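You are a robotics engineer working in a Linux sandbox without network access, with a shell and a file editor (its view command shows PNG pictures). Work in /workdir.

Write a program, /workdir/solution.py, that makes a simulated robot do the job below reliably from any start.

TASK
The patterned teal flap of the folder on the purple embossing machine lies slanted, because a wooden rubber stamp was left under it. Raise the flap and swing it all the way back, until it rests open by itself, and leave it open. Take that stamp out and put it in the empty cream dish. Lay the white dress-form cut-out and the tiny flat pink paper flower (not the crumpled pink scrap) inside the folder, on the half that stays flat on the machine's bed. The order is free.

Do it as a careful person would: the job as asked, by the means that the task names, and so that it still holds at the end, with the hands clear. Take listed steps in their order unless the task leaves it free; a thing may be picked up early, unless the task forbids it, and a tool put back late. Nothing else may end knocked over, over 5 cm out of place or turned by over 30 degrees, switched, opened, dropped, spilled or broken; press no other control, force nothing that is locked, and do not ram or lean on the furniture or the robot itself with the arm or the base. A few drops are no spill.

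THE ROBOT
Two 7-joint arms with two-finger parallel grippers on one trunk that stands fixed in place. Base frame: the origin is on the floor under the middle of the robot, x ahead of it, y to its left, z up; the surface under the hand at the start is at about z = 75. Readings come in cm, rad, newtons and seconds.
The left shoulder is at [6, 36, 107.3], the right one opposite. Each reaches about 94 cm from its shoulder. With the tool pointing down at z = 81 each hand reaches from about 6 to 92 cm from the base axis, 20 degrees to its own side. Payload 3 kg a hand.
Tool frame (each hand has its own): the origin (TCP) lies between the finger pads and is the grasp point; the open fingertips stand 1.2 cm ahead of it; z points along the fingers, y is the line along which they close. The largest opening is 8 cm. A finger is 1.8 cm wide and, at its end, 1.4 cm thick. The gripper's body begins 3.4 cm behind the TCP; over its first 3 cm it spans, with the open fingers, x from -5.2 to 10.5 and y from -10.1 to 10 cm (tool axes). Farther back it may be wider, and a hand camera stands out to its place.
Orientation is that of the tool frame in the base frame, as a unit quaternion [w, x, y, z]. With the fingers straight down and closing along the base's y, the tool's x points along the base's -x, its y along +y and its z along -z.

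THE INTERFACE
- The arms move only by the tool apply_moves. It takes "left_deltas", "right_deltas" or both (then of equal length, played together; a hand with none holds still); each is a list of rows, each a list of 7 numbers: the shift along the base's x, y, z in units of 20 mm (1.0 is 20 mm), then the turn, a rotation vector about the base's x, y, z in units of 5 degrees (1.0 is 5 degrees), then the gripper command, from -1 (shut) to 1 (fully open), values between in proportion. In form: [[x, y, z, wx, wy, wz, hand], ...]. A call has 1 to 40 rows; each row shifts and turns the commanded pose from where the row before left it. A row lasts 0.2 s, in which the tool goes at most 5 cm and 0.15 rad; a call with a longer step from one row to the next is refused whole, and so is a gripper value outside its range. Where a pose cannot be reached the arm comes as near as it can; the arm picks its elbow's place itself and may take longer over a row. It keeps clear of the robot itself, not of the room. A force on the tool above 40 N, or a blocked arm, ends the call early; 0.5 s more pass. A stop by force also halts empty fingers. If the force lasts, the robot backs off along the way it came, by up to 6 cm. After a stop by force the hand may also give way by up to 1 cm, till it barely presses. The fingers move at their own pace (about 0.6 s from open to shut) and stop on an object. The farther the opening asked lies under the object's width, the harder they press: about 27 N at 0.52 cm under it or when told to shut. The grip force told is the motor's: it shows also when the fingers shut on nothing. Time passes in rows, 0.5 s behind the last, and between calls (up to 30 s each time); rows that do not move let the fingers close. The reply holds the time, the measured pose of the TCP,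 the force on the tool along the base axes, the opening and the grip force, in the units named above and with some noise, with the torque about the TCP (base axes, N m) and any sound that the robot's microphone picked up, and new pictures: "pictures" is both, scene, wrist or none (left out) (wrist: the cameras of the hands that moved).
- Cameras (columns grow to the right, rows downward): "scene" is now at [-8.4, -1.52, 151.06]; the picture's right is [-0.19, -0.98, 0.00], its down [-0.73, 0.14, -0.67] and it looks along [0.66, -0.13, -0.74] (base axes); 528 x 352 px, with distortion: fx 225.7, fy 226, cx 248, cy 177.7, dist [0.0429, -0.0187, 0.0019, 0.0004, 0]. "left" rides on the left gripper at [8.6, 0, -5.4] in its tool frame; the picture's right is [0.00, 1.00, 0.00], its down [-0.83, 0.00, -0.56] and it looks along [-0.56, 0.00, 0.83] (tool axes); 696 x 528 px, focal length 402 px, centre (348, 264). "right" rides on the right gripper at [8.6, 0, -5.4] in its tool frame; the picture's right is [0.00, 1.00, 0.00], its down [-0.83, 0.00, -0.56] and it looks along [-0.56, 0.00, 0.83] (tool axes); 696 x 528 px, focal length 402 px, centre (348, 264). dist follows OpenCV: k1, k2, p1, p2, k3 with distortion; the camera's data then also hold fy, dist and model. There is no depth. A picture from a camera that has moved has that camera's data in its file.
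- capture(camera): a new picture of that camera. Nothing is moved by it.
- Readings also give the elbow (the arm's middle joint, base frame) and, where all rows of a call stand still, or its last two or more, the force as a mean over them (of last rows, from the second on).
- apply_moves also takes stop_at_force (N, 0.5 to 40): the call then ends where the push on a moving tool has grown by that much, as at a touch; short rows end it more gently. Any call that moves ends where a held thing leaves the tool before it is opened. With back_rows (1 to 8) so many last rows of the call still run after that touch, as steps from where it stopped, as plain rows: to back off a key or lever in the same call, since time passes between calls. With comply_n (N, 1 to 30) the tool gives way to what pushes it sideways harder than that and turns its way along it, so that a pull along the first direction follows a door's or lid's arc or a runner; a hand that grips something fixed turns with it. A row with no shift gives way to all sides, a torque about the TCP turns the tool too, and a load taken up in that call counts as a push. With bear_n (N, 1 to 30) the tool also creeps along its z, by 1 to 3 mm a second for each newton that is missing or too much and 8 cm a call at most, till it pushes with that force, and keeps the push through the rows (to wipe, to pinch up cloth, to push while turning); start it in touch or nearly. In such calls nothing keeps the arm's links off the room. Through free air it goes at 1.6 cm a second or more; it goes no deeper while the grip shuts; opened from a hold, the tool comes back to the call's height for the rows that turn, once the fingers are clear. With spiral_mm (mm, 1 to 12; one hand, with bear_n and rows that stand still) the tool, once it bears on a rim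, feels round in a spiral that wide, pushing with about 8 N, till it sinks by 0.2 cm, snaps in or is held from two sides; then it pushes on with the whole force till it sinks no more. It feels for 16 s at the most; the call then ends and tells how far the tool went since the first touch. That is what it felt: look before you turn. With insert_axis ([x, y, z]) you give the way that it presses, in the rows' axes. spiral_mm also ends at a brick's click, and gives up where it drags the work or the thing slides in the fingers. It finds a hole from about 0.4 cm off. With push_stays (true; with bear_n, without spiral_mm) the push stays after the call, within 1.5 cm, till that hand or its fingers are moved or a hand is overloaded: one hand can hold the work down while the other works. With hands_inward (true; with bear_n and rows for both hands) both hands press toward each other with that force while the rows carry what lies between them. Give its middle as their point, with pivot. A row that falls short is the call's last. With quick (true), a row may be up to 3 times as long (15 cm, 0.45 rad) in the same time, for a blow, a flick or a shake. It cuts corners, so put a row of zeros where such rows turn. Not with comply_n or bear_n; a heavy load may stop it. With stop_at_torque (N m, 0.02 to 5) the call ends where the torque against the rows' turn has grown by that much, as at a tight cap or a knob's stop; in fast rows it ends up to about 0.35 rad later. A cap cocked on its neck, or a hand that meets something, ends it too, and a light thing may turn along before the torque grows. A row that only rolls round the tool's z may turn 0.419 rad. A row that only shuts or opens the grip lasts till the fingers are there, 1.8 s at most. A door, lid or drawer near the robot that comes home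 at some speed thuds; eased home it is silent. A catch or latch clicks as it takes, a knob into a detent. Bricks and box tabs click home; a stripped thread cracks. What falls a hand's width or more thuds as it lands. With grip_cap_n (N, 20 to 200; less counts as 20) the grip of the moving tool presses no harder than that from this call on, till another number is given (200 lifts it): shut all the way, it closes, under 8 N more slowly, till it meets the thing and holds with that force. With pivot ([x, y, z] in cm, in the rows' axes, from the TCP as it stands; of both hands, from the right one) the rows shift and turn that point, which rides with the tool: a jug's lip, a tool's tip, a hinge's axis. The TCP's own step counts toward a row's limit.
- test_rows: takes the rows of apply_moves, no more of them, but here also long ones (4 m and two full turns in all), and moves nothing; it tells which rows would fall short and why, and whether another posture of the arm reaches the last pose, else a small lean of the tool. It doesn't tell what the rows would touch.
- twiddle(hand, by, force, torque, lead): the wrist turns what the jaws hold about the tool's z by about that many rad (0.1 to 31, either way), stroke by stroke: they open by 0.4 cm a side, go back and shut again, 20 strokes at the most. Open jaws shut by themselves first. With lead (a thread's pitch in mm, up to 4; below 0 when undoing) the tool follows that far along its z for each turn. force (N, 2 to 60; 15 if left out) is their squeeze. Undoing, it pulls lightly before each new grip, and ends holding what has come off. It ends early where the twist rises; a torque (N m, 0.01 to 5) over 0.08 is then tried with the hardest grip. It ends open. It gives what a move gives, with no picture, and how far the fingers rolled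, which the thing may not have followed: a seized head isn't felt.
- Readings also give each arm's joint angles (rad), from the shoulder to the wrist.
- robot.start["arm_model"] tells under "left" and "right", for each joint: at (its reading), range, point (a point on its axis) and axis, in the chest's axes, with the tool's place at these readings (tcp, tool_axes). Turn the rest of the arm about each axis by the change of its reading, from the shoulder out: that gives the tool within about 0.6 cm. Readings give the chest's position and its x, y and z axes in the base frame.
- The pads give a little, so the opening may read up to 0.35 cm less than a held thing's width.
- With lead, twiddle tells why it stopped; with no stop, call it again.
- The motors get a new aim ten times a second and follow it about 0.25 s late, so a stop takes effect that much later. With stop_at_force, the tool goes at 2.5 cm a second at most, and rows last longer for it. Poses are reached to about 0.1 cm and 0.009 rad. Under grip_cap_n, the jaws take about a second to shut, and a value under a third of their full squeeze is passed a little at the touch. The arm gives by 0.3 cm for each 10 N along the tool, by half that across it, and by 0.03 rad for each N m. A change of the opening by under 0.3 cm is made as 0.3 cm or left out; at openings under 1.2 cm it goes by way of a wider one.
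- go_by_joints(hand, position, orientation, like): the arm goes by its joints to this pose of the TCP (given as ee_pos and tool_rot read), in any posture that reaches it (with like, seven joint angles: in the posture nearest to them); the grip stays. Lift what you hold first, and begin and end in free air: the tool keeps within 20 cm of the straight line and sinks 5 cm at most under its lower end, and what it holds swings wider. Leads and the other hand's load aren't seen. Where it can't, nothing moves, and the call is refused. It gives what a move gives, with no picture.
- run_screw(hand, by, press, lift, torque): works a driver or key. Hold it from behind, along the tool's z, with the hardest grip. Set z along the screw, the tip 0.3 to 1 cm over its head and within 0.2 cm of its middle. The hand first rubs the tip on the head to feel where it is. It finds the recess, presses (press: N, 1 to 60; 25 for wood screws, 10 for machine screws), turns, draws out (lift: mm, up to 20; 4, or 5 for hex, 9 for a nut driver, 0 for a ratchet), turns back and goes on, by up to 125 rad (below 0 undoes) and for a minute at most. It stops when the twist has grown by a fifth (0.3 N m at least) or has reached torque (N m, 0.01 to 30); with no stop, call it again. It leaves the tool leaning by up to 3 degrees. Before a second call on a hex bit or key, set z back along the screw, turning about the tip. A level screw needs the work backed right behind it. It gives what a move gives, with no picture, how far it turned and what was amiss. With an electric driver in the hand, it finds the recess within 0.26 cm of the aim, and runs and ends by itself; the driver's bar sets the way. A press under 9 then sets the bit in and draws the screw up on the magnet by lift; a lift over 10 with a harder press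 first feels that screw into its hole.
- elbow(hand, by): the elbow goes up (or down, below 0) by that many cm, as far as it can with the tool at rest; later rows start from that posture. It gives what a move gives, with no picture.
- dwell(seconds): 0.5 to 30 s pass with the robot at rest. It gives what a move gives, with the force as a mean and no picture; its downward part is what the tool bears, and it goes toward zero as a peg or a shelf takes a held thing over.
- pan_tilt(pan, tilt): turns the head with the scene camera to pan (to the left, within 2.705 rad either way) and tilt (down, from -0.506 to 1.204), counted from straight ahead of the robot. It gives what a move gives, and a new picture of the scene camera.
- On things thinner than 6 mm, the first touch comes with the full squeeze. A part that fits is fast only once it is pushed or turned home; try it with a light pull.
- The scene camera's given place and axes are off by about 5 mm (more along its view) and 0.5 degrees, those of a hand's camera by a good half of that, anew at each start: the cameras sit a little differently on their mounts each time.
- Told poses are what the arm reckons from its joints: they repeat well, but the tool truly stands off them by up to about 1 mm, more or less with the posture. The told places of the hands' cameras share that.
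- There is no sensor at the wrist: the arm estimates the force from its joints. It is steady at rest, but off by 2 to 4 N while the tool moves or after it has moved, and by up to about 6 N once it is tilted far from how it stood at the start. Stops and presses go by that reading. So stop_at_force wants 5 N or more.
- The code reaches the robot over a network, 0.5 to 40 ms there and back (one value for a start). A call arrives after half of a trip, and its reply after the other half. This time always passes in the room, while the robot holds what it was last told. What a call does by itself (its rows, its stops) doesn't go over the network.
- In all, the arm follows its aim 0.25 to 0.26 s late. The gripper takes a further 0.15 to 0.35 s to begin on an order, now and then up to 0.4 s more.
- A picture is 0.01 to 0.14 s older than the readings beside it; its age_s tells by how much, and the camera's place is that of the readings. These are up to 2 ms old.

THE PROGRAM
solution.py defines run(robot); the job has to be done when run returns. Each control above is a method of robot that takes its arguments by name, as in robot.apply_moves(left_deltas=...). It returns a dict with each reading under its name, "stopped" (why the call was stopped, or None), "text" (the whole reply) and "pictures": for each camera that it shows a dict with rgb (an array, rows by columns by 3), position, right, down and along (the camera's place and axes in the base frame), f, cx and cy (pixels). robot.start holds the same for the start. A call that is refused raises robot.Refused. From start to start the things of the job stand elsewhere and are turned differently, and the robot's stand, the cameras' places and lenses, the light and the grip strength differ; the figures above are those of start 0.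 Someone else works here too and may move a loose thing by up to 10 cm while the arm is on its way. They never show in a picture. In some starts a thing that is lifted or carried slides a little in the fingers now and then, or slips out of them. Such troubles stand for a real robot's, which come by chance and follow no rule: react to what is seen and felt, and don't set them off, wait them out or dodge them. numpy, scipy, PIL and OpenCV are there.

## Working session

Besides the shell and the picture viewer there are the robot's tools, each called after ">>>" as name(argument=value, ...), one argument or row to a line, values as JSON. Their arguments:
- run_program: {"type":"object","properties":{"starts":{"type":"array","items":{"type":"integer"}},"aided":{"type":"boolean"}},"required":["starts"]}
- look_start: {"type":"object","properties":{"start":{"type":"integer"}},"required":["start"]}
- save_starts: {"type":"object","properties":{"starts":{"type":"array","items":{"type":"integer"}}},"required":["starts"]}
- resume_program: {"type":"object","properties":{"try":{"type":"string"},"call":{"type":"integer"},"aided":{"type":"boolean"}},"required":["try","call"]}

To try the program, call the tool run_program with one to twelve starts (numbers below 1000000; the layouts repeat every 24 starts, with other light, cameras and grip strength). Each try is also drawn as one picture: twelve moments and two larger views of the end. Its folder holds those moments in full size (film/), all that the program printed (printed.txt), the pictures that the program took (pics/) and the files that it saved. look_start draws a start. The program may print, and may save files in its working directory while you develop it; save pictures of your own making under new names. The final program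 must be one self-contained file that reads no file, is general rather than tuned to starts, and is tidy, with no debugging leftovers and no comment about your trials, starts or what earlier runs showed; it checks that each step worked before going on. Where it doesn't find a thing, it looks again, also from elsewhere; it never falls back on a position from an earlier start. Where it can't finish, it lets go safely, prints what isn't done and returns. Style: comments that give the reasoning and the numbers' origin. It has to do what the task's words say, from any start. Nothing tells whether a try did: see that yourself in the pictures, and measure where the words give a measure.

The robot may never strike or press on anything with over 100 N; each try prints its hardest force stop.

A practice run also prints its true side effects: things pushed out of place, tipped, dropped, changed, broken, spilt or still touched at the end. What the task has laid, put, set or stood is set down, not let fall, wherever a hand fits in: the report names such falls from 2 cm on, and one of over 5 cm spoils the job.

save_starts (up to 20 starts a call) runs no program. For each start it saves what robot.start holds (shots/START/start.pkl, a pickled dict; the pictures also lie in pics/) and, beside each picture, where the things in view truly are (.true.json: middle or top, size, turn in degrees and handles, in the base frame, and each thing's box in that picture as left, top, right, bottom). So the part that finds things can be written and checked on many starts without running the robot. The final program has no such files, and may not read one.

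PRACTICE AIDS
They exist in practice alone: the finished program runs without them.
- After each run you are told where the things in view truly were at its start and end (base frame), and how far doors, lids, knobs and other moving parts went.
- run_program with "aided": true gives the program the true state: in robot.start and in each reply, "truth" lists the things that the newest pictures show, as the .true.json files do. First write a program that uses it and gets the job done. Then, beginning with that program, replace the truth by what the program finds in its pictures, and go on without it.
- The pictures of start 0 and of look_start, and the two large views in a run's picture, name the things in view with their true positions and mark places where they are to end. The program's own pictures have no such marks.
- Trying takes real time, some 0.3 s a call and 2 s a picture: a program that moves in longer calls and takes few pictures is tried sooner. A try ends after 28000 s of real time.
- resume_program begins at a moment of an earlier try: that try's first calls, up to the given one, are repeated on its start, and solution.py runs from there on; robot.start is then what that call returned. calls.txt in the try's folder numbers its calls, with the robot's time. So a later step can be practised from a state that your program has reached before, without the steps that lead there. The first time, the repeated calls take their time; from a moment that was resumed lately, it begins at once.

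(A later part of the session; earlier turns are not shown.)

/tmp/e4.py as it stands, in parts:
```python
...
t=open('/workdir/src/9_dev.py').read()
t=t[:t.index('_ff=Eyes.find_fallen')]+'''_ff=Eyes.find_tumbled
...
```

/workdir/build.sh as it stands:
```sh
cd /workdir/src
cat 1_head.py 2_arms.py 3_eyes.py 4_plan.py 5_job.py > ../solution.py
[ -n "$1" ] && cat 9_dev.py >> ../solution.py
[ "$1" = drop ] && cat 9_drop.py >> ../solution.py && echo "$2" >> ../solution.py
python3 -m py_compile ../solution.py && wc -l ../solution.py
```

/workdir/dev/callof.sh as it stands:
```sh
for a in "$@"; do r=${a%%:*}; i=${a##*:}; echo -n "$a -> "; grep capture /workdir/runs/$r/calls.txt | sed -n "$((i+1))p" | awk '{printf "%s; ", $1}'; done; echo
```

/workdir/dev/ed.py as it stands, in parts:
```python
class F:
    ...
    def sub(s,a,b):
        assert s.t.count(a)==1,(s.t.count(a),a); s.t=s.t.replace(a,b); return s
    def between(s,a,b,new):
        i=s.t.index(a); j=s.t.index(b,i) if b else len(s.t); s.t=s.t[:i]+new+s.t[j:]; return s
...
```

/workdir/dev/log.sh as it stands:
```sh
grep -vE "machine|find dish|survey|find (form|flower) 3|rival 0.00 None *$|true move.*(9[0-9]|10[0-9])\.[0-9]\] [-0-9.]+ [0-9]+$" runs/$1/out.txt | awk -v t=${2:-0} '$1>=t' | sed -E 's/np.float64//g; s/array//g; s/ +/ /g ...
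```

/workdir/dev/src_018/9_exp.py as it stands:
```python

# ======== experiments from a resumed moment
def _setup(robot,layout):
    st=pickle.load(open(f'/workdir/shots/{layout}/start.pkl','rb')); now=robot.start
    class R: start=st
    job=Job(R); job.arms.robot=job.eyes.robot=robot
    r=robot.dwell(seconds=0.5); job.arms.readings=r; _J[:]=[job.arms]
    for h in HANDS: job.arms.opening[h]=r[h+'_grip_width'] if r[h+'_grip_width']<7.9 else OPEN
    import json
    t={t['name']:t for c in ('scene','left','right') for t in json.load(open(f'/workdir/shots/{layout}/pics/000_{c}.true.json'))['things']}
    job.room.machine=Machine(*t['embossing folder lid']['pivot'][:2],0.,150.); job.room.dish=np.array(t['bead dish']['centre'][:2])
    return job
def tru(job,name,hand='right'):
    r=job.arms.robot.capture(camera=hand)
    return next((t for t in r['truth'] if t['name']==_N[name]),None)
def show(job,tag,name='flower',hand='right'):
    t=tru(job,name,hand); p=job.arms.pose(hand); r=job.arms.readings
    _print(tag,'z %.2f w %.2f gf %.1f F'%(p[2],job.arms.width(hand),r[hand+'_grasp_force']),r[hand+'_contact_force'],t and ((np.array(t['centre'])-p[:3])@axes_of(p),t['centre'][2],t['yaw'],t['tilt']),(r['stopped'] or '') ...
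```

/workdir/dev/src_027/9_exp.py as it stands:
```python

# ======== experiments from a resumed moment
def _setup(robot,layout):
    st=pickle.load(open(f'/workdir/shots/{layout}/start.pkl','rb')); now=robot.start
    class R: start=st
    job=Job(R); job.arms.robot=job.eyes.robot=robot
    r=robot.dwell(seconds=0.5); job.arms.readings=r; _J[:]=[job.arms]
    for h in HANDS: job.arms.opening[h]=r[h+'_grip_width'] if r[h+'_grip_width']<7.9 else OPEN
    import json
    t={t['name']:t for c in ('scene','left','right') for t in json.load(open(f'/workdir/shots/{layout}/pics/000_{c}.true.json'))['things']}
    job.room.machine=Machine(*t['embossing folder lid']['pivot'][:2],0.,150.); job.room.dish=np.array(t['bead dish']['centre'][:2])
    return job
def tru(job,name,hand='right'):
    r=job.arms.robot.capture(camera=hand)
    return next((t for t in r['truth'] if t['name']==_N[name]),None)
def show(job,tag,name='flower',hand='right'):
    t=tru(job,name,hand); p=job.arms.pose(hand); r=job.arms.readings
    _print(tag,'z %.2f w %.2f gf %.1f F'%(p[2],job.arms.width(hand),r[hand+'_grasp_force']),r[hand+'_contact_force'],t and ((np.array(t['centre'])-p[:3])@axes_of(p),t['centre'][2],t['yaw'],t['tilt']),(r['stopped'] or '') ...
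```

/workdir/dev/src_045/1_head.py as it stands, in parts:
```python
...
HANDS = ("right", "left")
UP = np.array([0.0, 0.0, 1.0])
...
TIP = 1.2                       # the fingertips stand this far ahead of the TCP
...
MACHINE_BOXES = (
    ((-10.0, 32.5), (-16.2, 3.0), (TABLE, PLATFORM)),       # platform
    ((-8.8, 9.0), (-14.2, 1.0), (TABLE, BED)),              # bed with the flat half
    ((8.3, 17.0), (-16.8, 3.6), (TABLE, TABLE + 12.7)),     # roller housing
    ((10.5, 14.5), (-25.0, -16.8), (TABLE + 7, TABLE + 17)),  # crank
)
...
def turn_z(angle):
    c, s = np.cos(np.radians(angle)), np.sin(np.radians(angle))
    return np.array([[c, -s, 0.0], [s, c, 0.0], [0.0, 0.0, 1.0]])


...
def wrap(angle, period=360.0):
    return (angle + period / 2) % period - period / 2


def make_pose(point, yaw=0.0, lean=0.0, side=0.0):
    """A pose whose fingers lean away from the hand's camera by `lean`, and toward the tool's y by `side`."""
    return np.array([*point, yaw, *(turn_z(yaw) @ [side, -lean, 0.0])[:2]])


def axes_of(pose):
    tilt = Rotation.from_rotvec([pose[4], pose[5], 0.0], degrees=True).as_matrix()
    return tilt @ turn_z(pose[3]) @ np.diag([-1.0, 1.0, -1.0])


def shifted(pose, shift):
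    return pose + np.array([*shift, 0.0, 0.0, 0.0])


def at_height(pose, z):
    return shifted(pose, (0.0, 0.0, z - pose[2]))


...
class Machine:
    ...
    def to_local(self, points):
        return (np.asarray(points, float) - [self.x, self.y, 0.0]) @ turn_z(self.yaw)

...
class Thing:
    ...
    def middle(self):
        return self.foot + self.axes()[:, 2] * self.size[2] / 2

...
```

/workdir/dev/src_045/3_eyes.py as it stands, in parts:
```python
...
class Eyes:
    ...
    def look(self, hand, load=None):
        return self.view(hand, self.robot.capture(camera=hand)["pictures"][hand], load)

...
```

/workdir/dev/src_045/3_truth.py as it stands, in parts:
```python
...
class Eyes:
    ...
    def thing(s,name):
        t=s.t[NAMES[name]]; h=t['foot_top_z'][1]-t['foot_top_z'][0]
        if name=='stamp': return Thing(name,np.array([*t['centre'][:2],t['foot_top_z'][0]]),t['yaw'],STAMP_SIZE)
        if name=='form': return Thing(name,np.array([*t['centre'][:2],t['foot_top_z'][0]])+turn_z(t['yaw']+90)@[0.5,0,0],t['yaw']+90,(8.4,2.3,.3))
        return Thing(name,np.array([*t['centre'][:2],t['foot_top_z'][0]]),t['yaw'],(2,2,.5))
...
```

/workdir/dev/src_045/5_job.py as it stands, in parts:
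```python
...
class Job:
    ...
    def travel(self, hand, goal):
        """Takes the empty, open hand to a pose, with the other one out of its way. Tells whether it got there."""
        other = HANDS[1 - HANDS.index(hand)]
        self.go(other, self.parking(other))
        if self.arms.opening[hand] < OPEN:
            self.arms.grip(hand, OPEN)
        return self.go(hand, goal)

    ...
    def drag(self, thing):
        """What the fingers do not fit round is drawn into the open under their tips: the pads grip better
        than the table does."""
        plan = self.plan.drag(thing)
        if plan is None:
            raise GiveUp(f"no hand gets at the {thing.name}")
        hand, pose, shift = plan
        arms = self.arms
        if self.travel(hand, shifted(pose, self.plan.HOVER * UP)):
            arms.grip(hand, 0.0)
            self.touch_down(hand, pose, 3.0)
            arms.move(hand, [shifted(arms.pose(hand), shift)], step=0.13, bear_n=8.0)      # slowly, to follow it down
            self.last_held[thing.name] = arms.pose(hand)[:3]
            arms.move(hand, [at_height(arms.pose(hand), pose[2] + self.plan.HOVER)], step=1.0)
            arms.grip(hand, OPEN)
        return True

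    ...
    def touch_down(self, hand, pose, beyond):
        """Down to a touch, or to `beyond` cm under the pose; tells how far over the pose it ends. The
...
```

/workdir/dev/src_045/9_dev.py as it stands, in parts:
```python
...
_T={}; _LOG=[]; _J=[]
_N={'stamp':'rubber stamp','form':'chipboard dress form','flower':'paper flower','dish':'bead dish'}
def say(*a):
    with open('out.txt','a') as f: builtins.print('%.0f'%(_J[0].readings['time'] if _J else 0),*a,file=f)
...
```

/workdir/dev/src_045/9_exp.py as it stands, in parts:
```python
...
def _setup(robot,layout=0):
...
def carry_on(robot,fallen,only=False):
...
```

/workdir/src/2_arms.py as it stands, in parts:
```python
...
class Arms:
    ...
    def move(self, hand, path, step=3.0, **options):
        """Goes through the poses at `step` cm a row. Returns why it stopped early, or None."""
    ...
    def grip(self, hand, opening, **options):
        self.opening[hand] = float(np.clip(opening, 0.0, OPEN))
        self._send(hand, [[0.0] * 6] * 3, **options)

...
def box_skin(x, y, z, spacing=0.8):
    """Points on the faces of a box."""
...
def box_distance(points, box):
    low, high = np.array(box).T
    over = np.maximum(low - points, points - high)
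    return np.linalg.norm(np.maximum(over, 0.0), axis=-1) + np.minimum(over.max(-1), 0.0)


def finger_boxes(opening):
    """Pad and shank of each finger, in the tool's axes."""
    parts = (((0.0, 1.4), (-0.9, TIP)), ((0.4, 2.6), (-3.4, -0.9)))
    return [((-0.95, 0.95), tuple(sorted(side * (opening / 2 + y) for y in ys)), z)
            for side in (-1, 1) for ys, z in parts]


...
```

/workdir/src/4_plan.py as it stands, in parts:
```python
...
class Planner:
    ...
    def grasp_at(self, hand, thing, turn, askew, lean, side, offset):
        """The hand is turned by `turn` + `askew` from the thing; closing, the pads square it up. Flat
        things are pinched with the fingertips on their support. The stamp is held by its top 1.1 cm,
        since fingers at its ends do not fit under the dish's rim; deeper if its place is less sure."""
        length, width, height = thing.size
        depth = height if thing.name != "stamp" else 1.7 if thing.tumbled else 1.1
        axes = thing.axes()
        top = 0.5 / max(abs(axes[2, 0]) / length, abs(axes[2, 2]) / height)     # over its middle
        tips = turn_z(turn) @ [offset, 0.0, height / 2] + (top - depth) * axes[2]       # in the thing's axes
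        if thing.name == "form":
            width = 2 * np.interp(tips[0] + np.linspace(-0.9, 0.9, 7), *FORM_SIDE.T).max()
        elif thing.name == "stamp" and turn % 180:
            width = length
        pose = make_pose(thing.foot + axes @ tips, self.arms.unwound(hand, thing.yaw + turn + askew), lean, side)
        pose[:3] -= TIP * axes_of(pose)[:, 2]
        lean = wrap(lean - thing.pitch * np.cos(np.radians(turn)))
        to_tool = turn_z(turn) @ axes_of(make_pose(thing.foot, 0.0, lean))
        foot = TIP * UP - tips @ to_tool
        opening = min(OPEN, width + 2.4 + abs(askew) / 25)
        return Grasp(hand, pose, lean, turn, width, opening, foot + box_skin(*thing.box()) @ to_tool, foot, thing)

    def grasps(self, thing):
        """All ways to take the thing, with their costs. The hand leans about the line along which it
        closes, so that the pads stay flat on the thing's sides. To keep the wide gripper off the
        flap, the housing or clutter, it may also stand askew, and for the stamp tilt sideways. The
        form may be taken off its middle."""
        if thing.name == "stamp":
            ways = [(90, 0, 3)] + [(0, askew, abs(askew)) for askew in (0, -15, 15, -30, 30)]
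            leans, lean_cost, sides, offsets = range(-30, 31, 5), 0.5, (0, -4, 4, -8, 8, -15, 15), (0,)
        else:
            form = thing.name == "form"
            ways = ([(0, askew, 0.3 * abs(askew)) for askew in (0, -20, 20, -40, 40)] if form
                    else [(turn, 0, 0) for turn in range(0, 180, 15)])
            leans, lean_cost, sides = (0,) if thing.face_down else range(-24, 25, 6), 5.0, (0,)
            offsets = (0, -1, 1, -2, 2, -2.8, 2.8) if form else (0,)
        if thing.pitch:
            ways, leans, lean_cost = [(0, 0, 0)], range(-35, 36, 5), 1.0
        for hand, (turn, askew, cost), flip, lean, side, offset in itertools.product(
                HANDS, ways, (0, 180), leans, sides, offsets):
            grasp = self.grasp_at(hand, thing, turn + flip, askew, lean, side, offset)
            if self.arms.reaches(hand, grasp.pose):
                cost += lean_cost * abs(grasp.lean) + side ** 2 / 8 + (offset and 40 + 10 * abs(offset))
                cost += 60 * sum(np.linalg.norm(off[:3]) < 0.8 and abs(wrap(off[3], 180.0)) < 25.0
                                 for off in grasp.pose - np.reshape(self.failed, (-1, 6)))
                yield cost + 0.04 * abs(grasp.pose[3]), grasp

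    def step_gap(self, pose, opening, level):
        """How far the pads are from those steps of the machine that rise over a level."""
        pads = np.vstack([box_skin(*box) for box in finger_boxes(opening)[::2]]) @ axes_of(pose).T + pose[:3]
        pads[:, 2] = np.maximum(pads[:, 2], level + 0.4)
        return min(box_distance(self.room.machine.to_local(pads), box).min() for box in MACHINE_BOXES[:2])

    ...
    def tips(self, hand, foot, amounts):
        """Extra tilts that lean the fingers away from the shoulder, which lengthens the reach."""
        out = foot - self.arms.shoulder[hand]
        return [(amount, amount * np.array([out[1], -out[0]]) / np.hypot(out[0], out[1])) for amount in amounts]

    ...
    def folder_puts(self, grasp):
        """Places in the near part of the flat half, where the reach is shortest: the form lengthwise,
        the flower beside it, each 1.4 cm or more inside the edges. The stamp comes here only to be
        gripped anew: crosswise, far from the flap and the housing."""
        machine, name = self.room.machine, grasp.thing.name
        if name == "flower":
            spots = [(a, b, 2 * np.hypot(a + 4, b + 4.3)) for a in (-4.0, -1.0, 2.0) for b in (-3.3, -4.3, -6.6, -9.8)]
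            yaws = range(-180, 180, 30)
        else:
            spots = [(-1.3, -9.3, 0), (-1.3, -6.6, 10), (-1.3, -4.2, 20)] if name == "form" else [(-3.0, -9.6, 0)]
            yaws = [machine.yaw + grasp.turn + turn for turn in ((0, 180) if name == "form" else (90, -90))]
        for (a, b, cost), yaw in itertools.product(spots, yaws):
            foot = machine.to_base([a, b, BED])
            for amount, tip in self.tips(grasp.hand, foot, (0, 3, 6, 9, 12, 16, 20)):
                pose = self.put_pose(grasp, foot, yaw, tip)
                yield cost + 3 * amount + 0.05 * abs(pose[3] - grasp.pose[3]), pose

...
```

```bash
cd /workdir; cat src/9_exp.py dev/exp.sh; bash dev/callof.sh 045_start110:21
cat > /tmp/e.py <<'E'
def run(robot):
    job=_setup(robot); arms=job.arms; hand='right'
    def where():
        job.eyes.look(hand); t=_T[_N['form']]; return np.array(t['centre']),t['yaw']
    c,yaw=where()
    job.travel(hand,make_pose((c[0]-3,c[1],84.),0.)); 
    c,yaw=where(); arms.grip(hand,0.)
    for press,step,bear,hyaw,way in ((.25,.13,None,0,-1),(.25,.4,None,0,-1),(.5,.13,None,0,-1),(.1,.13,None,0,-1),(0,.13,8,0,-1),(0,.13,14,0,1),(.25,.13,None,90,-1),(.25,.13,None,90,1),(.25,.13,None,0,1),(.5,.4,None,0,-1)):
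        p=c+turn_z(yaw+90)@[.5,0,0]; p[0]=min(p[0],69.6)
        pose=make_pose((p[0],p[1],76.5),hyaw)
        arms.move(hand,[shifted(pose,3*UP)])
        job.touch_down(hand,pose,1.0); z=arms.pose(hand)[2]
        if press: arms.move(hand,[shifted(arms.pose(hand),-(press+.05)*UP)],step=.15)
        f0=arms.readings[hand+'_contact_force']; a=arms.pose(hand)
        goal=shifted(a,(2.*way,0,0)); 
        if press: goal[2]=z-press-.05
        st=arms.move(hand,[goal],step=step,**(dict(bear_n=bear) if bear else {}))
        f1=arms.readings[hand+'_contact_force']; b=arms.pose(hand)
        arms.move(hand,[at_height(shifted(b,(-3,0,0)),84.)][:0]+[at_height(b,80.),at_height(shifted(b,(-2,0,0)),86.)],step=1.5)
        c2,yaw2=where()
        say('EXP',press,step,bear,hyaw,'touch z %.2f'%z,'F',f0,f1,'hand',(b-a)[:3],'form',c2-c,yaw2-yaw); c,yaw=c2,yaw2
E
bash dev/exp.sh
```

```text
# ======== experiments from a resumed moment
def _setup(robot,layout=0):
    st=pickle.load(open(f'/workdir/shots/{layout}/start.pkl','rb')); r=robot.dwell(seconds=0.5)
    class R: start=dict(st,**{'chest position':r['chest position']})
    job=Job(R); job.arms.robot=job.eyes.robot=robot; job.eyes.mount_errors={h:[] for h in HANDS}
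    job.arms.readings=r; _J[:]=[job.arms]
    for h in HANDS: job.arms.opening[h]=r[h+'_grip_width'] if r[h+'_grip_width']<7.9 else OPEN
    t={t['name']:t for c in ('scene','left','right') for t in robot.capture(camera=c)['truth']}
    lid=t['embossing folder lid']
    job.room.machine=Machine(*lid['pivot'][:2],0.,lid['now'])
    if 'bead dish' in t: job.room.dish=np.array(t['bead dish']['centre'][:2])
    job.t=t
    return job
def carry_on(robot,fallen,only=False):
    job=_setup(robot)
    if job.room.dish is None: job.room.dish=np.array([68.3,19.9])
    for n in fallen:
        job.fallen.add(n); job.last_held[n]=np.array(job.t[_N[n]]['centre'])+(2,1,2) if _N[n] in job.t else job.room.machine.to_base([-10,-6,80])
    if job.room.machine.flap>120 and 'stamp' not in fallen: job.stamp=Thing('stamp',np.array([*job.room.dish,76.2]),0,LOOKS['stamp'].size,.5)
    try:
        job.survey()
        while job.next_step():
            job.survey()
            if only and fallen[0]=='stamp' and job.stamp and job.room.in_dish(job.stamp) and abs(job.stamp.pitch)<25: break
        print('DONE',dict(job.tries))
    except (GiveUp,robot.Refused) as e: print('GAVE UP',e,dict(job.tries))
    job.let_go()
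def tru(job,name,hand='right'):
    r=job.arms.robot.capture(camera=hand)
    return next((t for t in r['truth'] if t['name']==_N[name]),None)
def show(job,tag,name='flower',hand='right'):
    t=tru(job,name,hand); p=job.arms.pose(hand); r=job.arms.readings
    _print(tag,'z %.2f w %.2f gf %.1f F'%(p[2],job.arms.width(hand),r[hand+'_grasp_force']),r[hand+'_contact_force'],t and ((np.array(t['centre'])-p[:3])@axes_of(p),t['centre'][2],t['yaw'],t['tilt']),(r['stopped'] or '')[:40]); return t
cd /workdir; bash build.sh dev >/dev/null; cat src/9_exp.py /tmp/e.py >> solution.py; python3 -m py_compile solution.py
045_start110:21 -> 99; 
```

>>> resume_program(
  try="045_start110",
  call=99,
  aided=true,
)

```text
start 110: the program ran to its end; ended at 369 s after 86 calls; force stops 0; side effects: none; picture: runs/046_start110/film.png
truly, at the start (base frame, cm): embossing folder lid middle [81.1, -2.2, 81.4], turned to 20.5 degrees (shut 0.0, open 150.0); rubber stamp middle [80.9, -5.5, 80.2], turned -90.0 degrees; dish top [70.6, 14.9, 75.7], turned 25.0 degrees; chipboard dress form middle [56.8, -5.0, 75.2], turned -90.0 degrees; embossing folder top [80.9, -2.5, 78.9], turned -90.0 degrees; paper flower middle [56.0, 3.0, 75.3], turned -90.0 degrees; punch lever middle [66.8, -22.5, 80.6], turned to -0.0 degrees (shut 0.0, open 20.0); bead tub middle [58.0, 14.0, 77.8], turned -90.0 degrees; circle punch middle [63.5, -24.5, 77.5], turned -90.0 degrees; bead dish middle [70.6, 14.9, 76.6], turned 25.0 degrees; card kit pack middle [66.2, -37.9, 75.6], turned -110.0 degrees; cream rosette middle [73.6, -37.7, 76.7]; blush rosette middle [77.2, -41.0, 78.6]; paper pad middle [61.4, -40.4, 75.2], turned -110.0 degrees; pearl paint cap middle [81.3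, -47.8, 83.2], turned -30.0 degrees; pearl paint cap middle [83.2, -45.8, 83.2], turned 10.0 degrees
truly, at the end (base frame, cm): embossing folder lid middle [82.4, 10.0, 82.4], turned to 150.0 degrees (shut 0.0, open 150.0); rubber stamp middle [70.5, 14.7, 77.4], turned -130.0 degrees; dish top [70.6, 14.9, 75.7], turned 25.0 degrees; chipboard dress form middle [71.2, -5.8, 75.2], turned 173.0 degrees; embossing folder top [82.2, -2.4, 78.9], turned -90.0 degrees; paper flower middle [56.0, 3.0, 75.3], turned -90.0 degrees; card strip middle [60.5, -13.5, 75.0], turned -86.0 degrees; punch lever middle [66.8, -22.5, 80.6], turned to -0.0 degrees (shut 0.0, open 20.0); punch ram middle [66.5, -22.5, 78.6], slid to -0.0 (shut 0.0, open 1.6); embosser bed middle [82.4, -2.4, 78.5], slid to 0.0 (shut 0.0, open 22.8); circle punch middle [63.5, -24.5, 77.5], turned -90.0 degrees; crumpled paper scrap middle [80.4, -18.8, 76.0]; bead tub middle [58.0, 14.0, 77.8], turned -90.0 degrees; bead dish middle [70.6, 14.9, 76.6], turned 25.0 degrees; embossing machine middle [93.8, -2.3, 81.3], turned -90.0 degrees; embosser roller middle [94.8, -2.3, 80.9], turned to 0.0 degrees (shut 0.0, open 360.0)
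truly, parts that move: embossing folder lid turns from 0 (shut) to 150 (open) degrees: 20.5 at the start, 20.5 to 150 on the way, 150 at the end; punch lever turns from 0 (shut) to 20 (open) degrees: -0 at the start, -0 to -0 on the way, -0 at the end; embosser bed slides from 0 (shut) to 228 (open) mm: -0 at the start, -0 to -0 on the way, 0 at the end; embosser crank turns from 0 (shut) to 360 (open) degrees: -0 at the start, -0 to -0 on the way, 0 at the end; embosser roller turns from 0 (shut) to 360 (open) degrees: -0 at the start, -0 to -0 on the way, 0 at the end; punch ram slides from 0 (shut) to 16 (open) mm: -0 at the start, -0 to -0 on the way, -0 at the end
```

```bash
cd /workdir; grep -E "EXP|MOVE" runs/046_start110/out.txt | sed 's/  */ /g'
```

```text
255 MOVE right None off [ 0.39 0. 0.19 0. 0.11 -0.46]
257 MOVE right None off [-0.36 0.01 -0.4 0. -0.11 0.46]
257 EXP 0.25 0.13 None 0 touch z 76.64 F [-3.5, 0.5, 3.7] [3.0, -1.6, 5.3] hand [-1.61 0. -0.01] form [0. 0. 0.] 0.0
268 MOVE right None off [-0.27 -0.02 -0.43 0. -0.23 0.46]
268 EXP 0.25 0.4 None 0 touch z 76.63 F [-4.8, -0.1, 4.3] [4.4, 2.0, 4.6] hand [-1.69 -0.03 -0.07] form [0. 0. 0.] 0.0
275 MOVE right None off [ 0. 0.01 0.44 0. 0. -0.11]
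278 MOVE right None off [ 0.67 -0.07 0.34 -0.23 0.34 -0.8 ]
280 MOVE right None off [-0.66 0.04 -0.88 0.23 -0.34 0.92]
280 EXP 0.5 0.13 None 0 touch z 76.67 F [-6.8, -2.8, 9.0] [6.6, -0.3, 11.2] hand [-1.33 -0.07 -0.1 ] form [-0.3 0. 0. ] 0.0
293 EXP 0.1 0.13 None 0 touch z 76.66 F [-2.1, 0.4, 2.0] [1.2, 0.6, 2.5] hand [-1.91 0. -0.03] form [0. 0. 0.] 0.0
304 MOVE right None off [-0.29 -0.01 -0.49 0.11 -0.23 0.57]
304 EXP 0 0.13 8 0 touch z 76.69 F [-1.6, 0.0, -0.8] [1.5, -0.8, 6.0] hand [-1.67 0.03 -0.21] form [-1. 0. 0.] 1.0
316 MOVE right None off [ 0.27 -0.15 -0.77 0. -0.11 -0.34]
316 EXP 0 0.13 14 0 touch z 76.61 F [-1.7, 0.4, -0.3] [-15.2, -1.1, 16.7] hand [ 1.67 0.17 -0.08] form [1.3 0.1 0. ] 0.0
331 EXP 0.25 0.13 None 90 touch z 76.91 F [-5.4, -1.1, 5.3] [0.1, -1.8, 1.3] hand [-1.87 -0.01 -0.16] form [0. 0. 0.] 0.0
341 MOVE right None off [-0.34 0.19 0.62 0. 0.08 -0.73]
343 MOVE right None off [ 0.26 -0.2 -0.86 0.08 0. 1.3 ]
343 EXP 0.25 0.13 None 90 touch z 76.81 F [-4.2, -0.7, 2.0] [-19.4, -2.7, 17.0] hand [1.66 0.19 0.5 ] form [0. 0. 0.] 0.0
358 MOVE right None off [ 0.07 -0.1 -0.4 0.57 -0.11 0.12]
358 EXP 0.25 0.13 None 0 touch z 76.67 F [-3.1, -1.0, 4.4] [-7.1, 1.5, 7.2] hand [ 1.86 0. -0.08] form [1.3 0. 0. ] 0.0
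365 MOVE right None off [ 0.02 0.03 0.41 -0.11 0. -0.23]
367 MOVE right None off [ 0.48 -0.01 0.11 0. 0.34 -0.46]
369 MOVE right None off [-0.5 -0.03 -0.58 -0.11 -0. 0.46]
369 EXP 0.5 0.4 None 0 touch z 76.67 F [-5.8, -2.5, 10.0] [8.4, -0.8, 8.6] hand [-1.52 -0.01 -0.3 ] form [-0.1 -0.3 0. ] 349.0
```

```bash
cd /workdir; cat > /tmp/e.py <<'E'
def run(robot):
    job=_setup(robot); arms=job.arms; hand='right'
    def where():
        job.eyes.look(hand); t=_T[_N['form']]; return np.array(t['centre']),t['yaw']
    c=np.array([70,-5.6,75.2])
    job.travel(hand,make_pose((c[0]-3,c[1],84.),0.)); 
    c,yaw=where(); arms.grip(hand,0.)
    # along (form x), bear, lean, side, opening, way
    for along,bear,lean,side,op,way in ((0,8,15,0,0,-1),(0,8,-15,0,0,-1),(0,14,0,0,0,-1),(-1.8,8,0,0,0,-1),(0,8,0,0,2.2,-1),(0,8,0,0,2.2,-1),(0,8,0,0,0,-1),(0,8,0,0,0,1),(0,8,15,0,0,1),(0,8,-15,0,0,1),(0,8,15,0,0,-1),(0,8,-15,0,0,-1),(0,4,0,0,0,-1),(0,14,0,0,0,-1)):
        p=c+turn_z(yaw+90)@[.5+along,0,0]; p[0]=min(p[0],69.6)
        if way>0 and c[0]>67: way=-1
        pose=make_pose((p[0],p[1],75.3),wrap(yaw+180,180.),lean,side); A=axes_of(pose)
        pose[:3]-=TIP*A[:,2]+(0.9*np.sign(A[2,0])*-A[:,0] if lean else 0)
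        arms.move(hand,[shifted(pose,3*UP)]); arms.grip(hand,op)
        job.touch_down(hand,pose,1.0); z=arms.pose(hand)[2]-pose[2]
        f0=arms.readings[hand+'_contact_force']; a=arms.pose(hand)
        arms.move(hand,[shifted(a,(2.*way,0,0))],step=.13,bear_n=bear)
        f1=arms.readings[hand+'_contact_force']; b=arms.pose(hand)
        arms.move(hand,[at_height(b,80.),make_pose(at_height(shifted(b,(-2,0,0)),86.)[:3])],step=1.5)
        c2,yaw2=where()
        say('EXP',along,bear,lean,op,'touch dz %.2f'%z,'F',f0,f1,'hand',(b-a)[:3],'form',c2-c,yaw2-yaw); c,yaw=c2,yaw2
E
bash dev/exp.sh
```

```text
(no output)
```

>>> resume_program(
  try="045_start110",
  call=99,
  aided=true,
)

```text
start 110: the program ran to its end; ended at 428 s after 119 calls; force stops 0; side effects: chipboard dress form was let fall 4 cm into its place; picture: runs/047_start110/film.png
truly, at the start (base frame, cm): embossing folder lid middle [81.1, -2.2, 81.4], turned to 20.5 degrees (shut 0.0, open 150.0); rubber stamp middle [80.9, -5.5, 80.2], turned -90.0 degrees; dish top [70.6, 14.9, 75.7], turned 25.0 degrees; chipboard dress form middle [56.8, -5.0, 75.2], turned -90.0 degrees; embossing folder top [80.9, -2.5, 78.9], turned -90.0 degrees; paper flower middle [56.0, 3.0, 75.3], turned -90.0 degrees; punch lever middle [66.8, -22.5, 80.6], turned to -0.0 degrees (shut 0.0, open 20.0); bead tub middle [58.0, 14.0, 77.8], turned -90.0 degrees; circle punch middle [63.5, -24.5, 77.5], turned -90.0 degrees; bead dish middle [70.6, 14.9, 76.6], turned 25.0 degrees; card kit pack middle [66.2, -37.9, 75.6], turned -110.0 degrees; cream rosette middle [73.6, -37.7, 76.7]; blush rosette middle [77.2, -41.0, 78.6]; paper pad middle [61.4, -40.4, 75.2], turned -110.0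 degrees; pearl paint cap middle [81.3, -47.8, 83.2], turned -30.0 degrees; pearl paint cap middle [83.2, -45.8, 83.2], turned 10.0 degrees
truly, at the end (base frame, cm): embossing folder lid middle [81.1, 9.9, 82.4], turned to 150.0 degrees (shut 0.0, open 150.0); rubber stamp middle [70.5, 14.7, 77.4], turned -130.0 degrees; dish top [70.6, 14.9, 75.7], turned 25.0 degrees; chipboard dress form middle [65.2, -5.3, 75.2], turned -179.0 degrees; embossing folder top [80.9, -2.5, 78.9], turned -90.0 degrees; paper flower middle [56.0, 3.0, 75.3], turned -90.0 degrees; card strip middle [60.5, -13.5, 75.0], turned -86.0 degrees; punch lever middle [66.8, -22.5, 80.6], turned to -0.0 degrees (shut 0.0, open 20.0); punch ram middle [66.5, -22.5, 78.6], slid to -0.0 (shut 0.0, open 1.6); circle punch middle [63.5, -24.5, 77.5], turned -90.0 degrees; embosser bed middle [81.1, -2.5, 78.5], slid to 0.0 (shut 0.0, open 22.8); bead tub middle [58.0, 14.0, 77.8], turned -90.0 degrees; bead dish middle [70.6, 14.9, 76.6], turned 25.0 degrees; crumpled paper scrap middle [80.4, -18.8, 76.0]; embossing machine middle [92.5, -2.5, 81.3], turned -90.0 degrees; embosser roller middle [93.5, -2.5, 80.9], turned to 0.0 degrees (shut 0.0, open 360.0)
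truly, parts that move: embossing folder lid turns from 0 (shut) to 150 (open) degrees: 20.5 at the start, 20.5 to 150 on the way, 150 at the end; punch lever turns from 0 (shut) to 20 (open) degrees: -0 at the start, -0 to -0 on the way, -0 at the end; embosser bed slides from 0 (shut) to 228 (open) mm: 0 at the start, 0 to 0 on the way, 0 at the end; punch ram slides from 0 (shut) to 16 (open) mm: -0 at the start, -0 to -0 on the way, -0 at the end; embosser crank turns from 0 (shut) to 360 (open) degrees: 0 at the start, 0 to 0 on the way, 0 at the end; embosser roller turns from 0 (shut) to 360 (open) degrees: 0 at the start, 0 to 0 on the way, 0 at the end
```

```bash
cd /workdir; grep -E "EXP" runs/047_start110/out.txt | sed 's/  */ /g'
```

```text
258 EXP 0 8 15 0 touch dz 0.15 F [-1.8, -1.3, -1.4] [2.7, -0.9, 9.3] hand [-1.33 0.07 -0.23] form [-0.8 0. 0. ] -1.0
271 EXP 0 8 -15 0 touch dz 0.14 F [-0.9, -0.6, 0.6] [3.3, 0.2, 5.7] hand [-1.8 -0.01 -0.41] form [-0.1 0. 0. ] 0.0
284 EXP 0 14 0 0 touch dz 0.06 F [-2.7, -0.6, -0.7] [6.2, -0.3, 16.2] hand [-1.22 -0.04 -0.08] form [-0.2 0. 0. ] 0.0
297 EXP -1.8 8 0 0 touch dz 0.17 F [-1.8, 0.2, -0.5] [4.9, -0.9, 9.1] hand [-1.58 -0.01 -0.2 ] form [-0.3 0. 0. ] 1.0
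310 EXP 0 8 0 2.2 touch dz 0.13 F [-2.3, -0.2, -0.2] [6.0, -0.3, 8.0] hand [-1.52 -0.03 -0.12] form [-0.3 0. 0. ] 0.0
323 EXP 0 8 0 2.2 touch dz 0.14 F [-1.8, 0.6, 0.5] [4.3, 0.6, 6.8] hand [-1.53 -0.02 -0.14] form [-0.3 0. 0. ] -1.0
337 EXP 0 8 0 0 touch dz 0.12 F [-1.8, 0.2, -2.2] [5.1, 0.5, 8.4] hand [-1.43 -0.02 -0.12] form [-0.2 0.1 0. ] 0.0
350 EXP 0 8 0 0 touch dz 0.16 F [-1.9, 0.9, 0.1] [6.8, -1.1, 8.1] hand [-1.58 0.01 -0.15] form [-0.3 0. 0. ] 0.0
363 EXP 0 8 15 0 touch dz 0.14 F [-2.3, 0.6, -0.8] [5.1, -0.1, 10.5] hand [-1.25 0.11 -0.17] form [-0.2 0. 0. ] 0.0
376 EXP 0 8 -15 0 touch dz 0.15 F [-0.9, -0.7, 0.3] [3.1, -0.7, 5.0] hand [-1.87 0.01 -0.42] form [-0.3 0.1 0. ] 0.0
388 EXP 0 8 15 0 touch dz 0.06 F [-2.0, 1.2, -0.3] [7.0, 0.5, 9.0] hand [-1.21 0.12 -0.08] form [-0.7 0. 0. ] 0.0
401 EXP 0 8 -15 0 touch dz 0.12 F [-0.8, -0.4, -0.1] [0.9, -1.4, 4.5] hand [-1.82 -0.08 -0.4 ] form [-0.3 0. 0. ] 0.0
415 EXP 0 4 0 0 touch dz 0.13 F [0.0, 1.4, 0.9] [-0.1, -0.1, 3.9] hand [-1.86 0.04 -0.14] form [-0.6 0.1 0. ] -1.0
428 EXP 0 14 0 0 touch dz 0.04 F [-1.7, 0.5, -0.2] [9.3, 0.1, 13.8] hand [-1.2 0. -0.06] form [-0.2 0. 0. ] 0.0
```

```bash
cd /workdir; PYTHONPATH=/workdir/dev python3 - <<'E'
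from ed import *
with F('5_job.py') as f:
    f.sub('''        """What the fingers do not fit round is drawn into the open under their tips: the pads grip better
        than the table does."""''','''        """What the fingers do not fit round is drawn into the open under their tips, slowly, so that they
        follow it down. It may come only part of the way; then this is done again."""''')
    f.sub('''step=0.13, bear_n=8.0)      # slowly, to follow it down''','''step=0.13, bear_n=8.0, stop_at_force=20.0)''')
E
cat > /tmp/e.py <<'E'
def run(robot): carry_on(robot,['form'])
E
bash dev/exp.sh
```

```text
(no output)
```

>>> resume_program(
  try="045_start110",
  call=99,
  aided=true,
)

```text
start 110: the program ran to its end; ended at 723 s after 181 calls; force stops 1, the hardest at 40 N; side effects: none; picture: runs/048_start110/film.png
truly, at the start (base frame, cm): embossing folder lid middle [81.1, -2.2, 81.4], turned to 20.5 degrees (shut 0.0, open 150.0); rubber stamp middle [80.9, -5.5, 80.2], turned -90.0 degrees; dish top [70.6, 14.9, 75.7], turned 25.0 degrees; chipboard dress form middle [56.8, -5.0, 75.2], turned -90.0 degrees; embossing folder top [80.9, -2.5, 78.9], turned -90.0 degrees; paper flower middle [56.0, 3.0, 75.3], turned -90.0 degrees; punch lever middle [66.8, -22.5, 80.6], turned to -0.0 degrees (shut 0.0, open 20.0); bead tub middle [58.0, 14.0, 77.8], turned -90.0 degrees; circle punch middle [63.5, -24.5, 77.5], turned -90.0 degrees; bead dish middle [70.6, 14.9, 76.6], turned 25.0 degrees; card kit pack middle [66.2, -37.9, 75.6], turned -110.0 degrees; cream rosette middle [73.6, -37.7, 76.7]; blush rosette middle [77.2, -41.0, 78.6]; paper pad middle [61.4, -40.4, 75.2], turned -110.0 degrees; pearl paint cap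 middle [81.3, -47.8, 83.2], turned -30.0 degrees; pearl paint cap middle [83.2, -45.8, 83.2], turned 10.0 degrees
truly, at the end (base frame, cm): embossing folder lid middle [81.1, 9.9, 82.4], turned to 150.0 degrees (shut 0.0, open 150.0); rubber stamp middle [70.5, 14.7, 77.4], turned -130.0 degrees; dish top [70.6, 14.9, 75.7], turned 25.0 degrees; chipboard dress form middle [67.0, -5.4, 75.2], turned -178.0 degrees; embossing folder top [80.9, -2.5, 78.9], turned -90.0 degrees; paper flower middle [56.0, 3.0, 75.3], turned -90.0 degrees; punch lever middle [66.8, -22.5, 80.6], turned to -0.0 degrees (shut 0.0, open 20.0); card blank middle [40.0, -45.0, 75.0], turned -90.0 degrees; bead tub middle [58.0, 14.0, 77.8], turned -90.0 degrees; punch ram middle [66.5, -22.5, 78.6], slid to -0.0 (shut 0.0, open 1.6); paper pad middle [61.4, -40.4, 75.2], turned -110.0 degrees; circle punch middle [63.5, -24.5, 77.5], turned -90.0 degrees; card kit pack middle [66.2, -37.9, 75.6], turned -110.0 degrees; card strip middle [60.5, -13.5, 75.0], turned -86.0 degrees; cream rosette middle [73.6, -37.7, 76.7]; bead dish middle [70.6, 14.9, 76.6], turned 25.0 degrees
truly, parts that move: embossing folder lid turns from 0 (shut) to 150 (open) degrees: 20.5 at the start, 20.5 to 150 on the way, 150 at the end; punch lever turns from 0 (shut) to 20 (open) degrees: -0 at the start, -0 to -0 on the way, -0 at the end; embosser bed slides from 0 (shut) to 228 (open) mm: 0 at the start, 0 to 0 on the way, 0 at the end; punch ram slides from 0 (shut) to 16 (open) mm: -0 at the start, -0 to -0 on the way, -0 at the end; embosser crank turns from 0 (shut) to 360 (open) degrees: 0 at the start, 0 to 0 on the way, 0 at the end; embosser roller turns from 0 (shut) to 360 (open) degrees: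 0 at the start, 0 to 0 on the way, 0 at the end
GAVE UP 10 tries with the form failed {'form': 11}
```

```bash
cd /workdir; bash dev/log.sh 048_start110 0 60 | grep -v "find stamp"
```

```text
244 fetch ('form', 'folder', (150.0), None)
244 drag ('form', ([-11.2 , -10.28, 75.15]), ('right', ([-11.2 , -10.28, 76.5 ]), ([0., 0., 0.]), ([-5., 0., 0.])))
270 touch right [69.93 -6.21 76.55] F [-0.8, 0.1, 0.8]
279 MOVE right None off [ 0.5 -0.01 -0.4 0.23 0. -0.69]
281 MOVE right None off [-0.59 -0.04 -0.67 -0.34 -0.12 0.69]
284 true move chipboard dress form [70.0, -5.6, 75.2] -> [69.5, -5.5, 75.2] -177.0 0
288 fetch ('form', 'folder', (150.0), None)
288 drag ('form', ([-11.72, -10.2 , 75.15]), ('right', ([-11.72, -10.2 , 76.5 ]), ([0., 0., 0.]), ([-5., 0., 0.])))
313 touch right [69.42 -6.1 76.56] F [0.2, 0.0, 1.8]
322 MOVE right None off [ 0.33 -0.05 -0.41 0.11 0.11 -0.57]
324 MOVE right None off [-0.47 0.03 -0.62 0.11 0. 0.57]
328 true move chipboard dress form [69.5, -5.5, 75.2] -> [68.9, -5.5, 75.2] -177.0 0
332 fetch ('form', 'folder', (150.0), None)
332 drag ('form', ([-12.28, -10.2 , 75.15]), ('right', ([-12.28, -10.2 , 76.5 ]), ([-30., 0., 0.]), ([-5., 0., 0.])))
358 touch right [68.81 -6.02 76.55] F [-4.2, 0.4, -0.8]
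367 MOVE right stopped in row 39 (right hand): the force on the tool passed its limit at 40 N (the readings are fro off [ 0.3 -0.11 -0.42 -0.11 0.21 -0.53]
374 true move chipboard dress form [68.9, -5.5, 75.2] -> [67.0, -5.4, 75.2] -178.0 0
378 fetch ('form', 'folder', (151.0), ('right', ([66.98, -5.98, 76.2 , 92. , 0. , 0. ]), (2.52)))
396 find form 1 pic 12 fit 0.59 rival 0.16 (([67.02, -5.9 , 75. ]), 272) [ 0. -0. 0.]
405 touch right [67.05 -5.89 76.74] F [-2.3, -0.5, 0.5]
407 touch right [67.01 -5.84 76.61] F [-2.2, -0.4, 1.3]
414 pick (False, 4.96, 0.1, None)
424 fetch ('form', 'folder', (151.0), ('right', ([66.84, -3.18, 76.2 , 92. , 0. , 0. ]), (2.82)))
440 find form 1 pic 16 fit 0.60 rival 0.16 (([67.02, -5.9 , 75. ]), 272) [ 0. -0. 0.]
449 touch right [66.9 -3.05 76.63] F [-1.8, -0.1, 2.0]
451 touch right [66.9 -3.09 76.68] F [-3.3, -1.0, -0.6]
457 pick (False, 5.19, 0.0, None)
467 fetch ('form', 'folder', (150.0), ('right', ([66.83, -3.98, 76.2 , 92. , 0. , 0. ]), (2.82)))
484 find form 1 pic 20 fit 0.62 rival 0.19 (([67.02, -5.9 , 75. ]), 272) [ 0. -0. 0.]
493 touch right [66.97 -3.85 76.92] F [-2.4, -0.5, 1.1]
495 touch right [66.95 -3.94 76.78] F [-1.6, 0.4, 0.3]
502 pick (False, 5.24, 0.0, None)
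512 fetch ('form', 'folder', (150.0), ('right', ([66.9 , -5.98, 76.2 , 92. , 0. , 0. ]), (2.52)))
529 find form 1 pic 24 fit 0.61 rival 0.15 (([67.02, -5.9 , 75. ]), 272) [ 0. -0. 0.]
538 touch right [67. -5.9 76.78] F [-2.3, -0.2, 0.2]
540 touch right [67.05 -5.85 76.83] F [-1.4, 1.3, -1.3]
547 pick (False, 4.89, 0.0, None)
556 fetch ('form', 'folder', (150.0), ('left', ([ 66.93, -6.98, 76.2 , -88. , 0. , 0. ]), (2.57)))
579 find form 1 pic 28 fit 0.61 rival 0.17 (([67.02, -5.98, 75. ]), 272) [ 0. -0.08 0. ]
587 touch left [67.08 -7.02 76.82] F [-1.1, -0.7, 0.1]
589 touch left [67.07 -6.96 76.75] F [0.8, 0.4, 0.9]
596 pick (False, 4.93, 0.1, None)
607 fetch ('form', 'folder', (150.0), ('right', ([66.98, -5.9 , 76.2 , 92. , 0. , 0. ]), (2.52)))
626 find form 1 pic 32 fit 0.62 rival 0.15 (([67.02, -5.9 , 75. ]), 272) [ 0. -0. 0.]
636 touch right [67.01 -5.84 76.57] F [-3.0, 0.0, 0.5]
638 touch right [67. -5.93 76.57] F [-1.6, 0.2, 1.9]
645 pick (False, 4.96, 0.1, None)
655 fetch ('form', 'folder', (151.0), ('right', ([66.98, -5.98, 76.2 , 92. , 0. , 0. ]), (2.52)))
675 find form 1 pic 36 fit 0.61 rival 0.14 (([67.02, -5.9 , 75. ]), 272) [ 0. -0. 0.]
685 touch right [67.09 -5.9 76.76] F [-1.8, -0.2, 0.2]
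```

```bash
cd /workdir; PYTHONPATH=/workdir/dev python3 - <<'E'
from ed import *
with F('5_job.py') as f:
    f.sub('''step=0.13, bear_n=8.0, stop_at_force=20.0)''','''step=0.13, bear_n=8.0)''')
with F('4_plan.py') as f:
    f.sub('''        if thing.name == "form":
            width = 2 * np.interp''','''        if thing.name == "form" and turn % 180:       # it is longer than the opening, but not up to its shoulders
            tips[0], width = -1.15, 7.1
        elif thing.name == "form":
            width = 2 * np.interp''')
    f.between('''        form may be taken off its middle."""''','''            grasp = self.grasp_at(hand, thing, turn + flip''','''        form may be taken off its middle, and where it lies along a step, by its foot and one shoulder."""
        if thing.name == "stamp":
            ways = [(90, 0, 0, 3)] + [(0, askew, 0, abs(askew)) for askew in (0, -15, 15, -30, 30)]
            leans, lean_cost, sides = range(-30, 31, 5), 0.5, (0, -4, 4, -8, 8, -15, 15)
        else:
            ways = [(turn, 0, 0, 0) for turn in range(0, 180, 15)]
            leans, lean_cost, sides = (0,) if thing.face_down else range(-24, 25, 6), 5.0, (0,)
        if thing.name == "form":
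            ways = [(0, askew, offset, 0.3 * abs(askew) + (offset and 40 + 10 * abs(offset)))
                    for askew in (0, -20, 20, -40, 40) for offset in (0, -1, 1, -2, 2, -2.8, 2.8)]
            ways += [(90, 0, offset, 80) for offset in (-1.5, 1.5)]
        if thing.pitch:
            ways, leans, lean_cost = [(0, 0, 0, 0)], range(-35, 36, 5), 1.0
        for hand, (turn, askew, offset, cost), flip, lean, side in itertools.product(HANDS, ways, (0, 180), leans, sides):
''')
    f.sub(''' + side ** 2 / 8 + (offset and 40 + 10 * abs(offset))''',''' + side ** 2 / 8''')
    f.sub('''        """How far the pads are from those steps of the machine that rise over a level."""
        pads = np.vstack([box_skin(*box) for box in finger_boxes(opening)[::2]]) @ axes_of(pose).T + pose[:3]
        pads[:, 2] = np.maximum(pads[:, 2], level + 0.4)
        return min(box_distance(self.room.machine.to_local(pads), box).min() for box in MACHINE_BOXES[:2])''',
'''        """How far the fingers are from those steps of the machine that rise over a level."""
        fingers = np.vstack([box_skin(*box) for box in finger_boxes(opening)]) @ axes_of(pose).T + pose[:3]
        fingers[:, 2] = np.maximum(fingers[:, 2], level + 0.4)
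        return min(box_distance(self.room.machine.to_local(fingers), box).min() for box in MACHINE_BOXES[:2])''')
    f.between('''        """Places in the near part of the flat half''','''        for (a, b, cost), yaw in itertools.product(spots, yaws):''','''        """Places in the near part of the flat half, where the reach is shortest: the form between fingers
        that close across the hinge, the flower beside it, each 1.4 cm or more inside the edges. The
        stamp comes here only to be gripped anew: crosswise, far from the flap and the housing."""
        machine, name = self.room.machine, grasp.thing.name
        if name == "flower":
            spots = [(a, b, 2 * np.hypot(a + 4, b + 4.3)) for a in (-4.0, -1.0, 2.0) for b in (-3.3, -4.3, -6.6, -9.8)]
            yaws = range(-180, 180, 30)
        elif name == "form":
            spots = [(-4.6, -6.6, 0)] if grasp.turn % 180 else [(-1.3, -9.3, 0), (-1.3, -6.6, 10), (-1.3, -4.2, 20)]
            yaws = machine.yaw, machine.yaw + 180
        else:
            spots, yaws = [(-3.0, -9.6, 0)], [machine.yaw + grasp.turn + turn for turn in (90, -90)]
''')
E
cat dev/ed.py; sed -n '/def grasp_at/,/def grasp_risk/p;/def folder_puts/,/def rolling_puts/p' src/4_plan.py; bash dev/exp.sh
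```

```text
class F:
    def __init__(s,name): s.p='/workdir/src/'+name; s.t=open(s.p).read()
    def sub(s,a,b):
        assert s.t.count(a)==1,(s.t.count(a),a); s.t=s.t.replace(a,b); return s
    def between(s,a,b,new):
        i=s.t.index(a); j=s.t.index(b,i) if b else len(s.t); s.t=s.t[:i]+new+s.t[j:]; return s
    def __enter__(s): return s
    def __exit__(s,e,*a):
        if e is None: open(s.p,'w').write(s.t)
    def grasp_at(self, hand, thing, turn, askew, lean, side, offset):
        """The hand is turned by `turn` + `askew` from the thing; closing, the pads square it up. Flat
        things are pinched with the fingertips on their support. The stamp is held by its top 1.1 cm,
        since fingers at its ends do not fit under the dish's rim; deeper if its place is less sure."""
        length, width, height = thing.size
        depth = height if thing.name != "stamp" else 1.7 if thing.tumbled else 1.1
        axes = thing.axes()
        top = 0.5 / max(abs(axes[2, 0]) / length, abs(axes[2, 2]) / height)     # over its middle
        tips = turn_z(turn) @ [offset, 0.0, height / 2] + (top - depth) * axes[2]       # in the thing's axes
        if thing.name == "form" and turn % 180:       # it is longer than the opening, but not up to its shoulders
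            tips[0], width = -1.15, 7.1
        elif thing.name == "form":
            width = 2 * np.interp(tips[0] + np.linspace(-0.9, 0.9, 7), *FORM_SIDE.T).max()
        elif thing.name == "stamp" and turn % 180:
            width = length
        pose = make_pose(thing.foot + axes @ tips, self.arms.unwound(hand, thing.yaw + turn + askew), lean, side)
        pose[:3] -= TIP * axes_of(pose)[:, 2]
        lean = wrap(lean - thing.pitch * np.cos(np.radians(turn)))
        to_tool = turn_z(turn) @ axes_of(make_pose(thing.foot, 0.0, lean))
        foot = TIP * UP - tips @ to_tool
        opening = min(OPEN, width + 2.4 + abs(askew) / 25)
        return Grasp(hand, pose, lean, turn, width, opening, foot + box_skin(*thing.box()) @ to_tool, foot, thing)

    def grasps(self, thing):
        """All ways to take the thing, with their costs. The hand leans about the line along which it
        closes, so that the pads stay flat on the thing's sides. To keep the wide gripper off the
        flap, the housing or clutter, it may also stand askew, and for the stamp tilt sideways. The
        form may be taken off its middle, and where it lies along a step, by its foot and one shoulder."""
        if thing.name == "stamp":
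            ways = [(90, 0, 0, 3)] + [(0, askew, 0, abs(askew)) for askew in (0, -15, 15, -30, 30)]
            leans, lean_cost, sides = range(-30, 31, 5), 0.5, (0, -4, 4, -8, 8, -15, 15)
        else:
            ways = [(turn, 0, 0, 0) for turn in range(0, 180, 15)]
            leans, lean_cost, sides = (0,) if thing.face_down else range(-24, 25, 6), 5.0, (0,)
        if thing.name == "form":
            ways = [(0, askew, offset, 0.3 * abs(askew) + (offset and 40 + 10 * abs(offset)))
                    for askew in (0, -20, 20, -40, 40) for offset in (0, -1, 1, -2, 2, -2.8, 2.8)]
            ways += [(90, 0, offset, 80) for offset in (-1.5, 1.5)]
        if thing.pitch:
            ways, leans, lean_cost = [(0, 0, 0, 0)], range(-35, 36, 5), 1.0
        for hand, (turn, askew, offset, cost), flip, lean, side in itertools.product(HANDS, ways, (0, 180), leans, sides):
            grasp = self.grasp_at(hand, thing, turn + flip, askew, lean, side, offset)
            if self.arms.reaches(hand, grasp.pose):
                cost += lean_cost * abs(grasp.lean) + side ** 2 / 8
                cost += 60 * sum(np.linalg.norm(off[:3]) < 0.8 and abs(wrap(off[3], 180.0)) < 25.0
                                 for off in grasp.pose - np.reshape(self.failed, (-1, 6)))
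                yield cost + 0.04 * abs(grasp.pose[3]), grasp

    def step_gap(self, pose, opening, level):
        """How far the fingers are from those steps of the machine that rise over a level."""
        fingers = np.vstack([box_skin(*box) for box in finger_boxes(opening)]) @ axes_of(pose).T + pose[:3]
        fingers[:, 2] = np.maximum(fingers[:, 2], level + 0.4)
        return min(box_distance(self.room.machine.to_local(fingers), box).min() for box in MACHINE_BOXES[:2])

    def grasp_risk(self, grasp):
    def folder_puts(self, grasp):
        """Places in the near part of the flat half, where the reach is shortest: the form between fingers
        that close across the hinge, the flower beside it, each 1.4 cm or more inside the edges. The
        stamp comes here only to be gripped anew: crosswise, far from the flap and the housing."""
        machine, name = self.room.machine, grasp.thing.name
        if name == "flower":
            spots = [(a, b, 2 * np.hypot(a + 4, b + 4.3)) for a in (-4.0, -1.0, 2.0) for b in (-3.3, -4.3, -6.6, -9.8)]
            yaws = range(-180, 180, 30)
        elif name == "form":
            spots = [(-4.6, -6.6, 0)] if grasp.turn % 180 else [(-1.3, -9.3, 0), (-1.3, -6.6, 10), (-1.3, -4.2, 20)]
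            yaws = machine.yaw, machine.yaw + 180
        else:
            spots, yaws = [(-3.0, -9.6, 0)], [machine.yaw + grasp.turn + turn for turn in (90, -90)]
        for (a, b, cost), yaw in itertools.product(spots, yaws):
            foot = machine.to_base([a, b, BED])
            for amount, tip in self.tips(grasp.hand, foot, (0, 3, 6, 9, 12, 16, 20)):
                pose = self.put_pose(grasp, foot, yaw, tip)
                yield cost + 3 * amount + 0.05 * abs(pose[3] - grasp.pose[3]), pose

    def rolling_puts(self, grasp):
```

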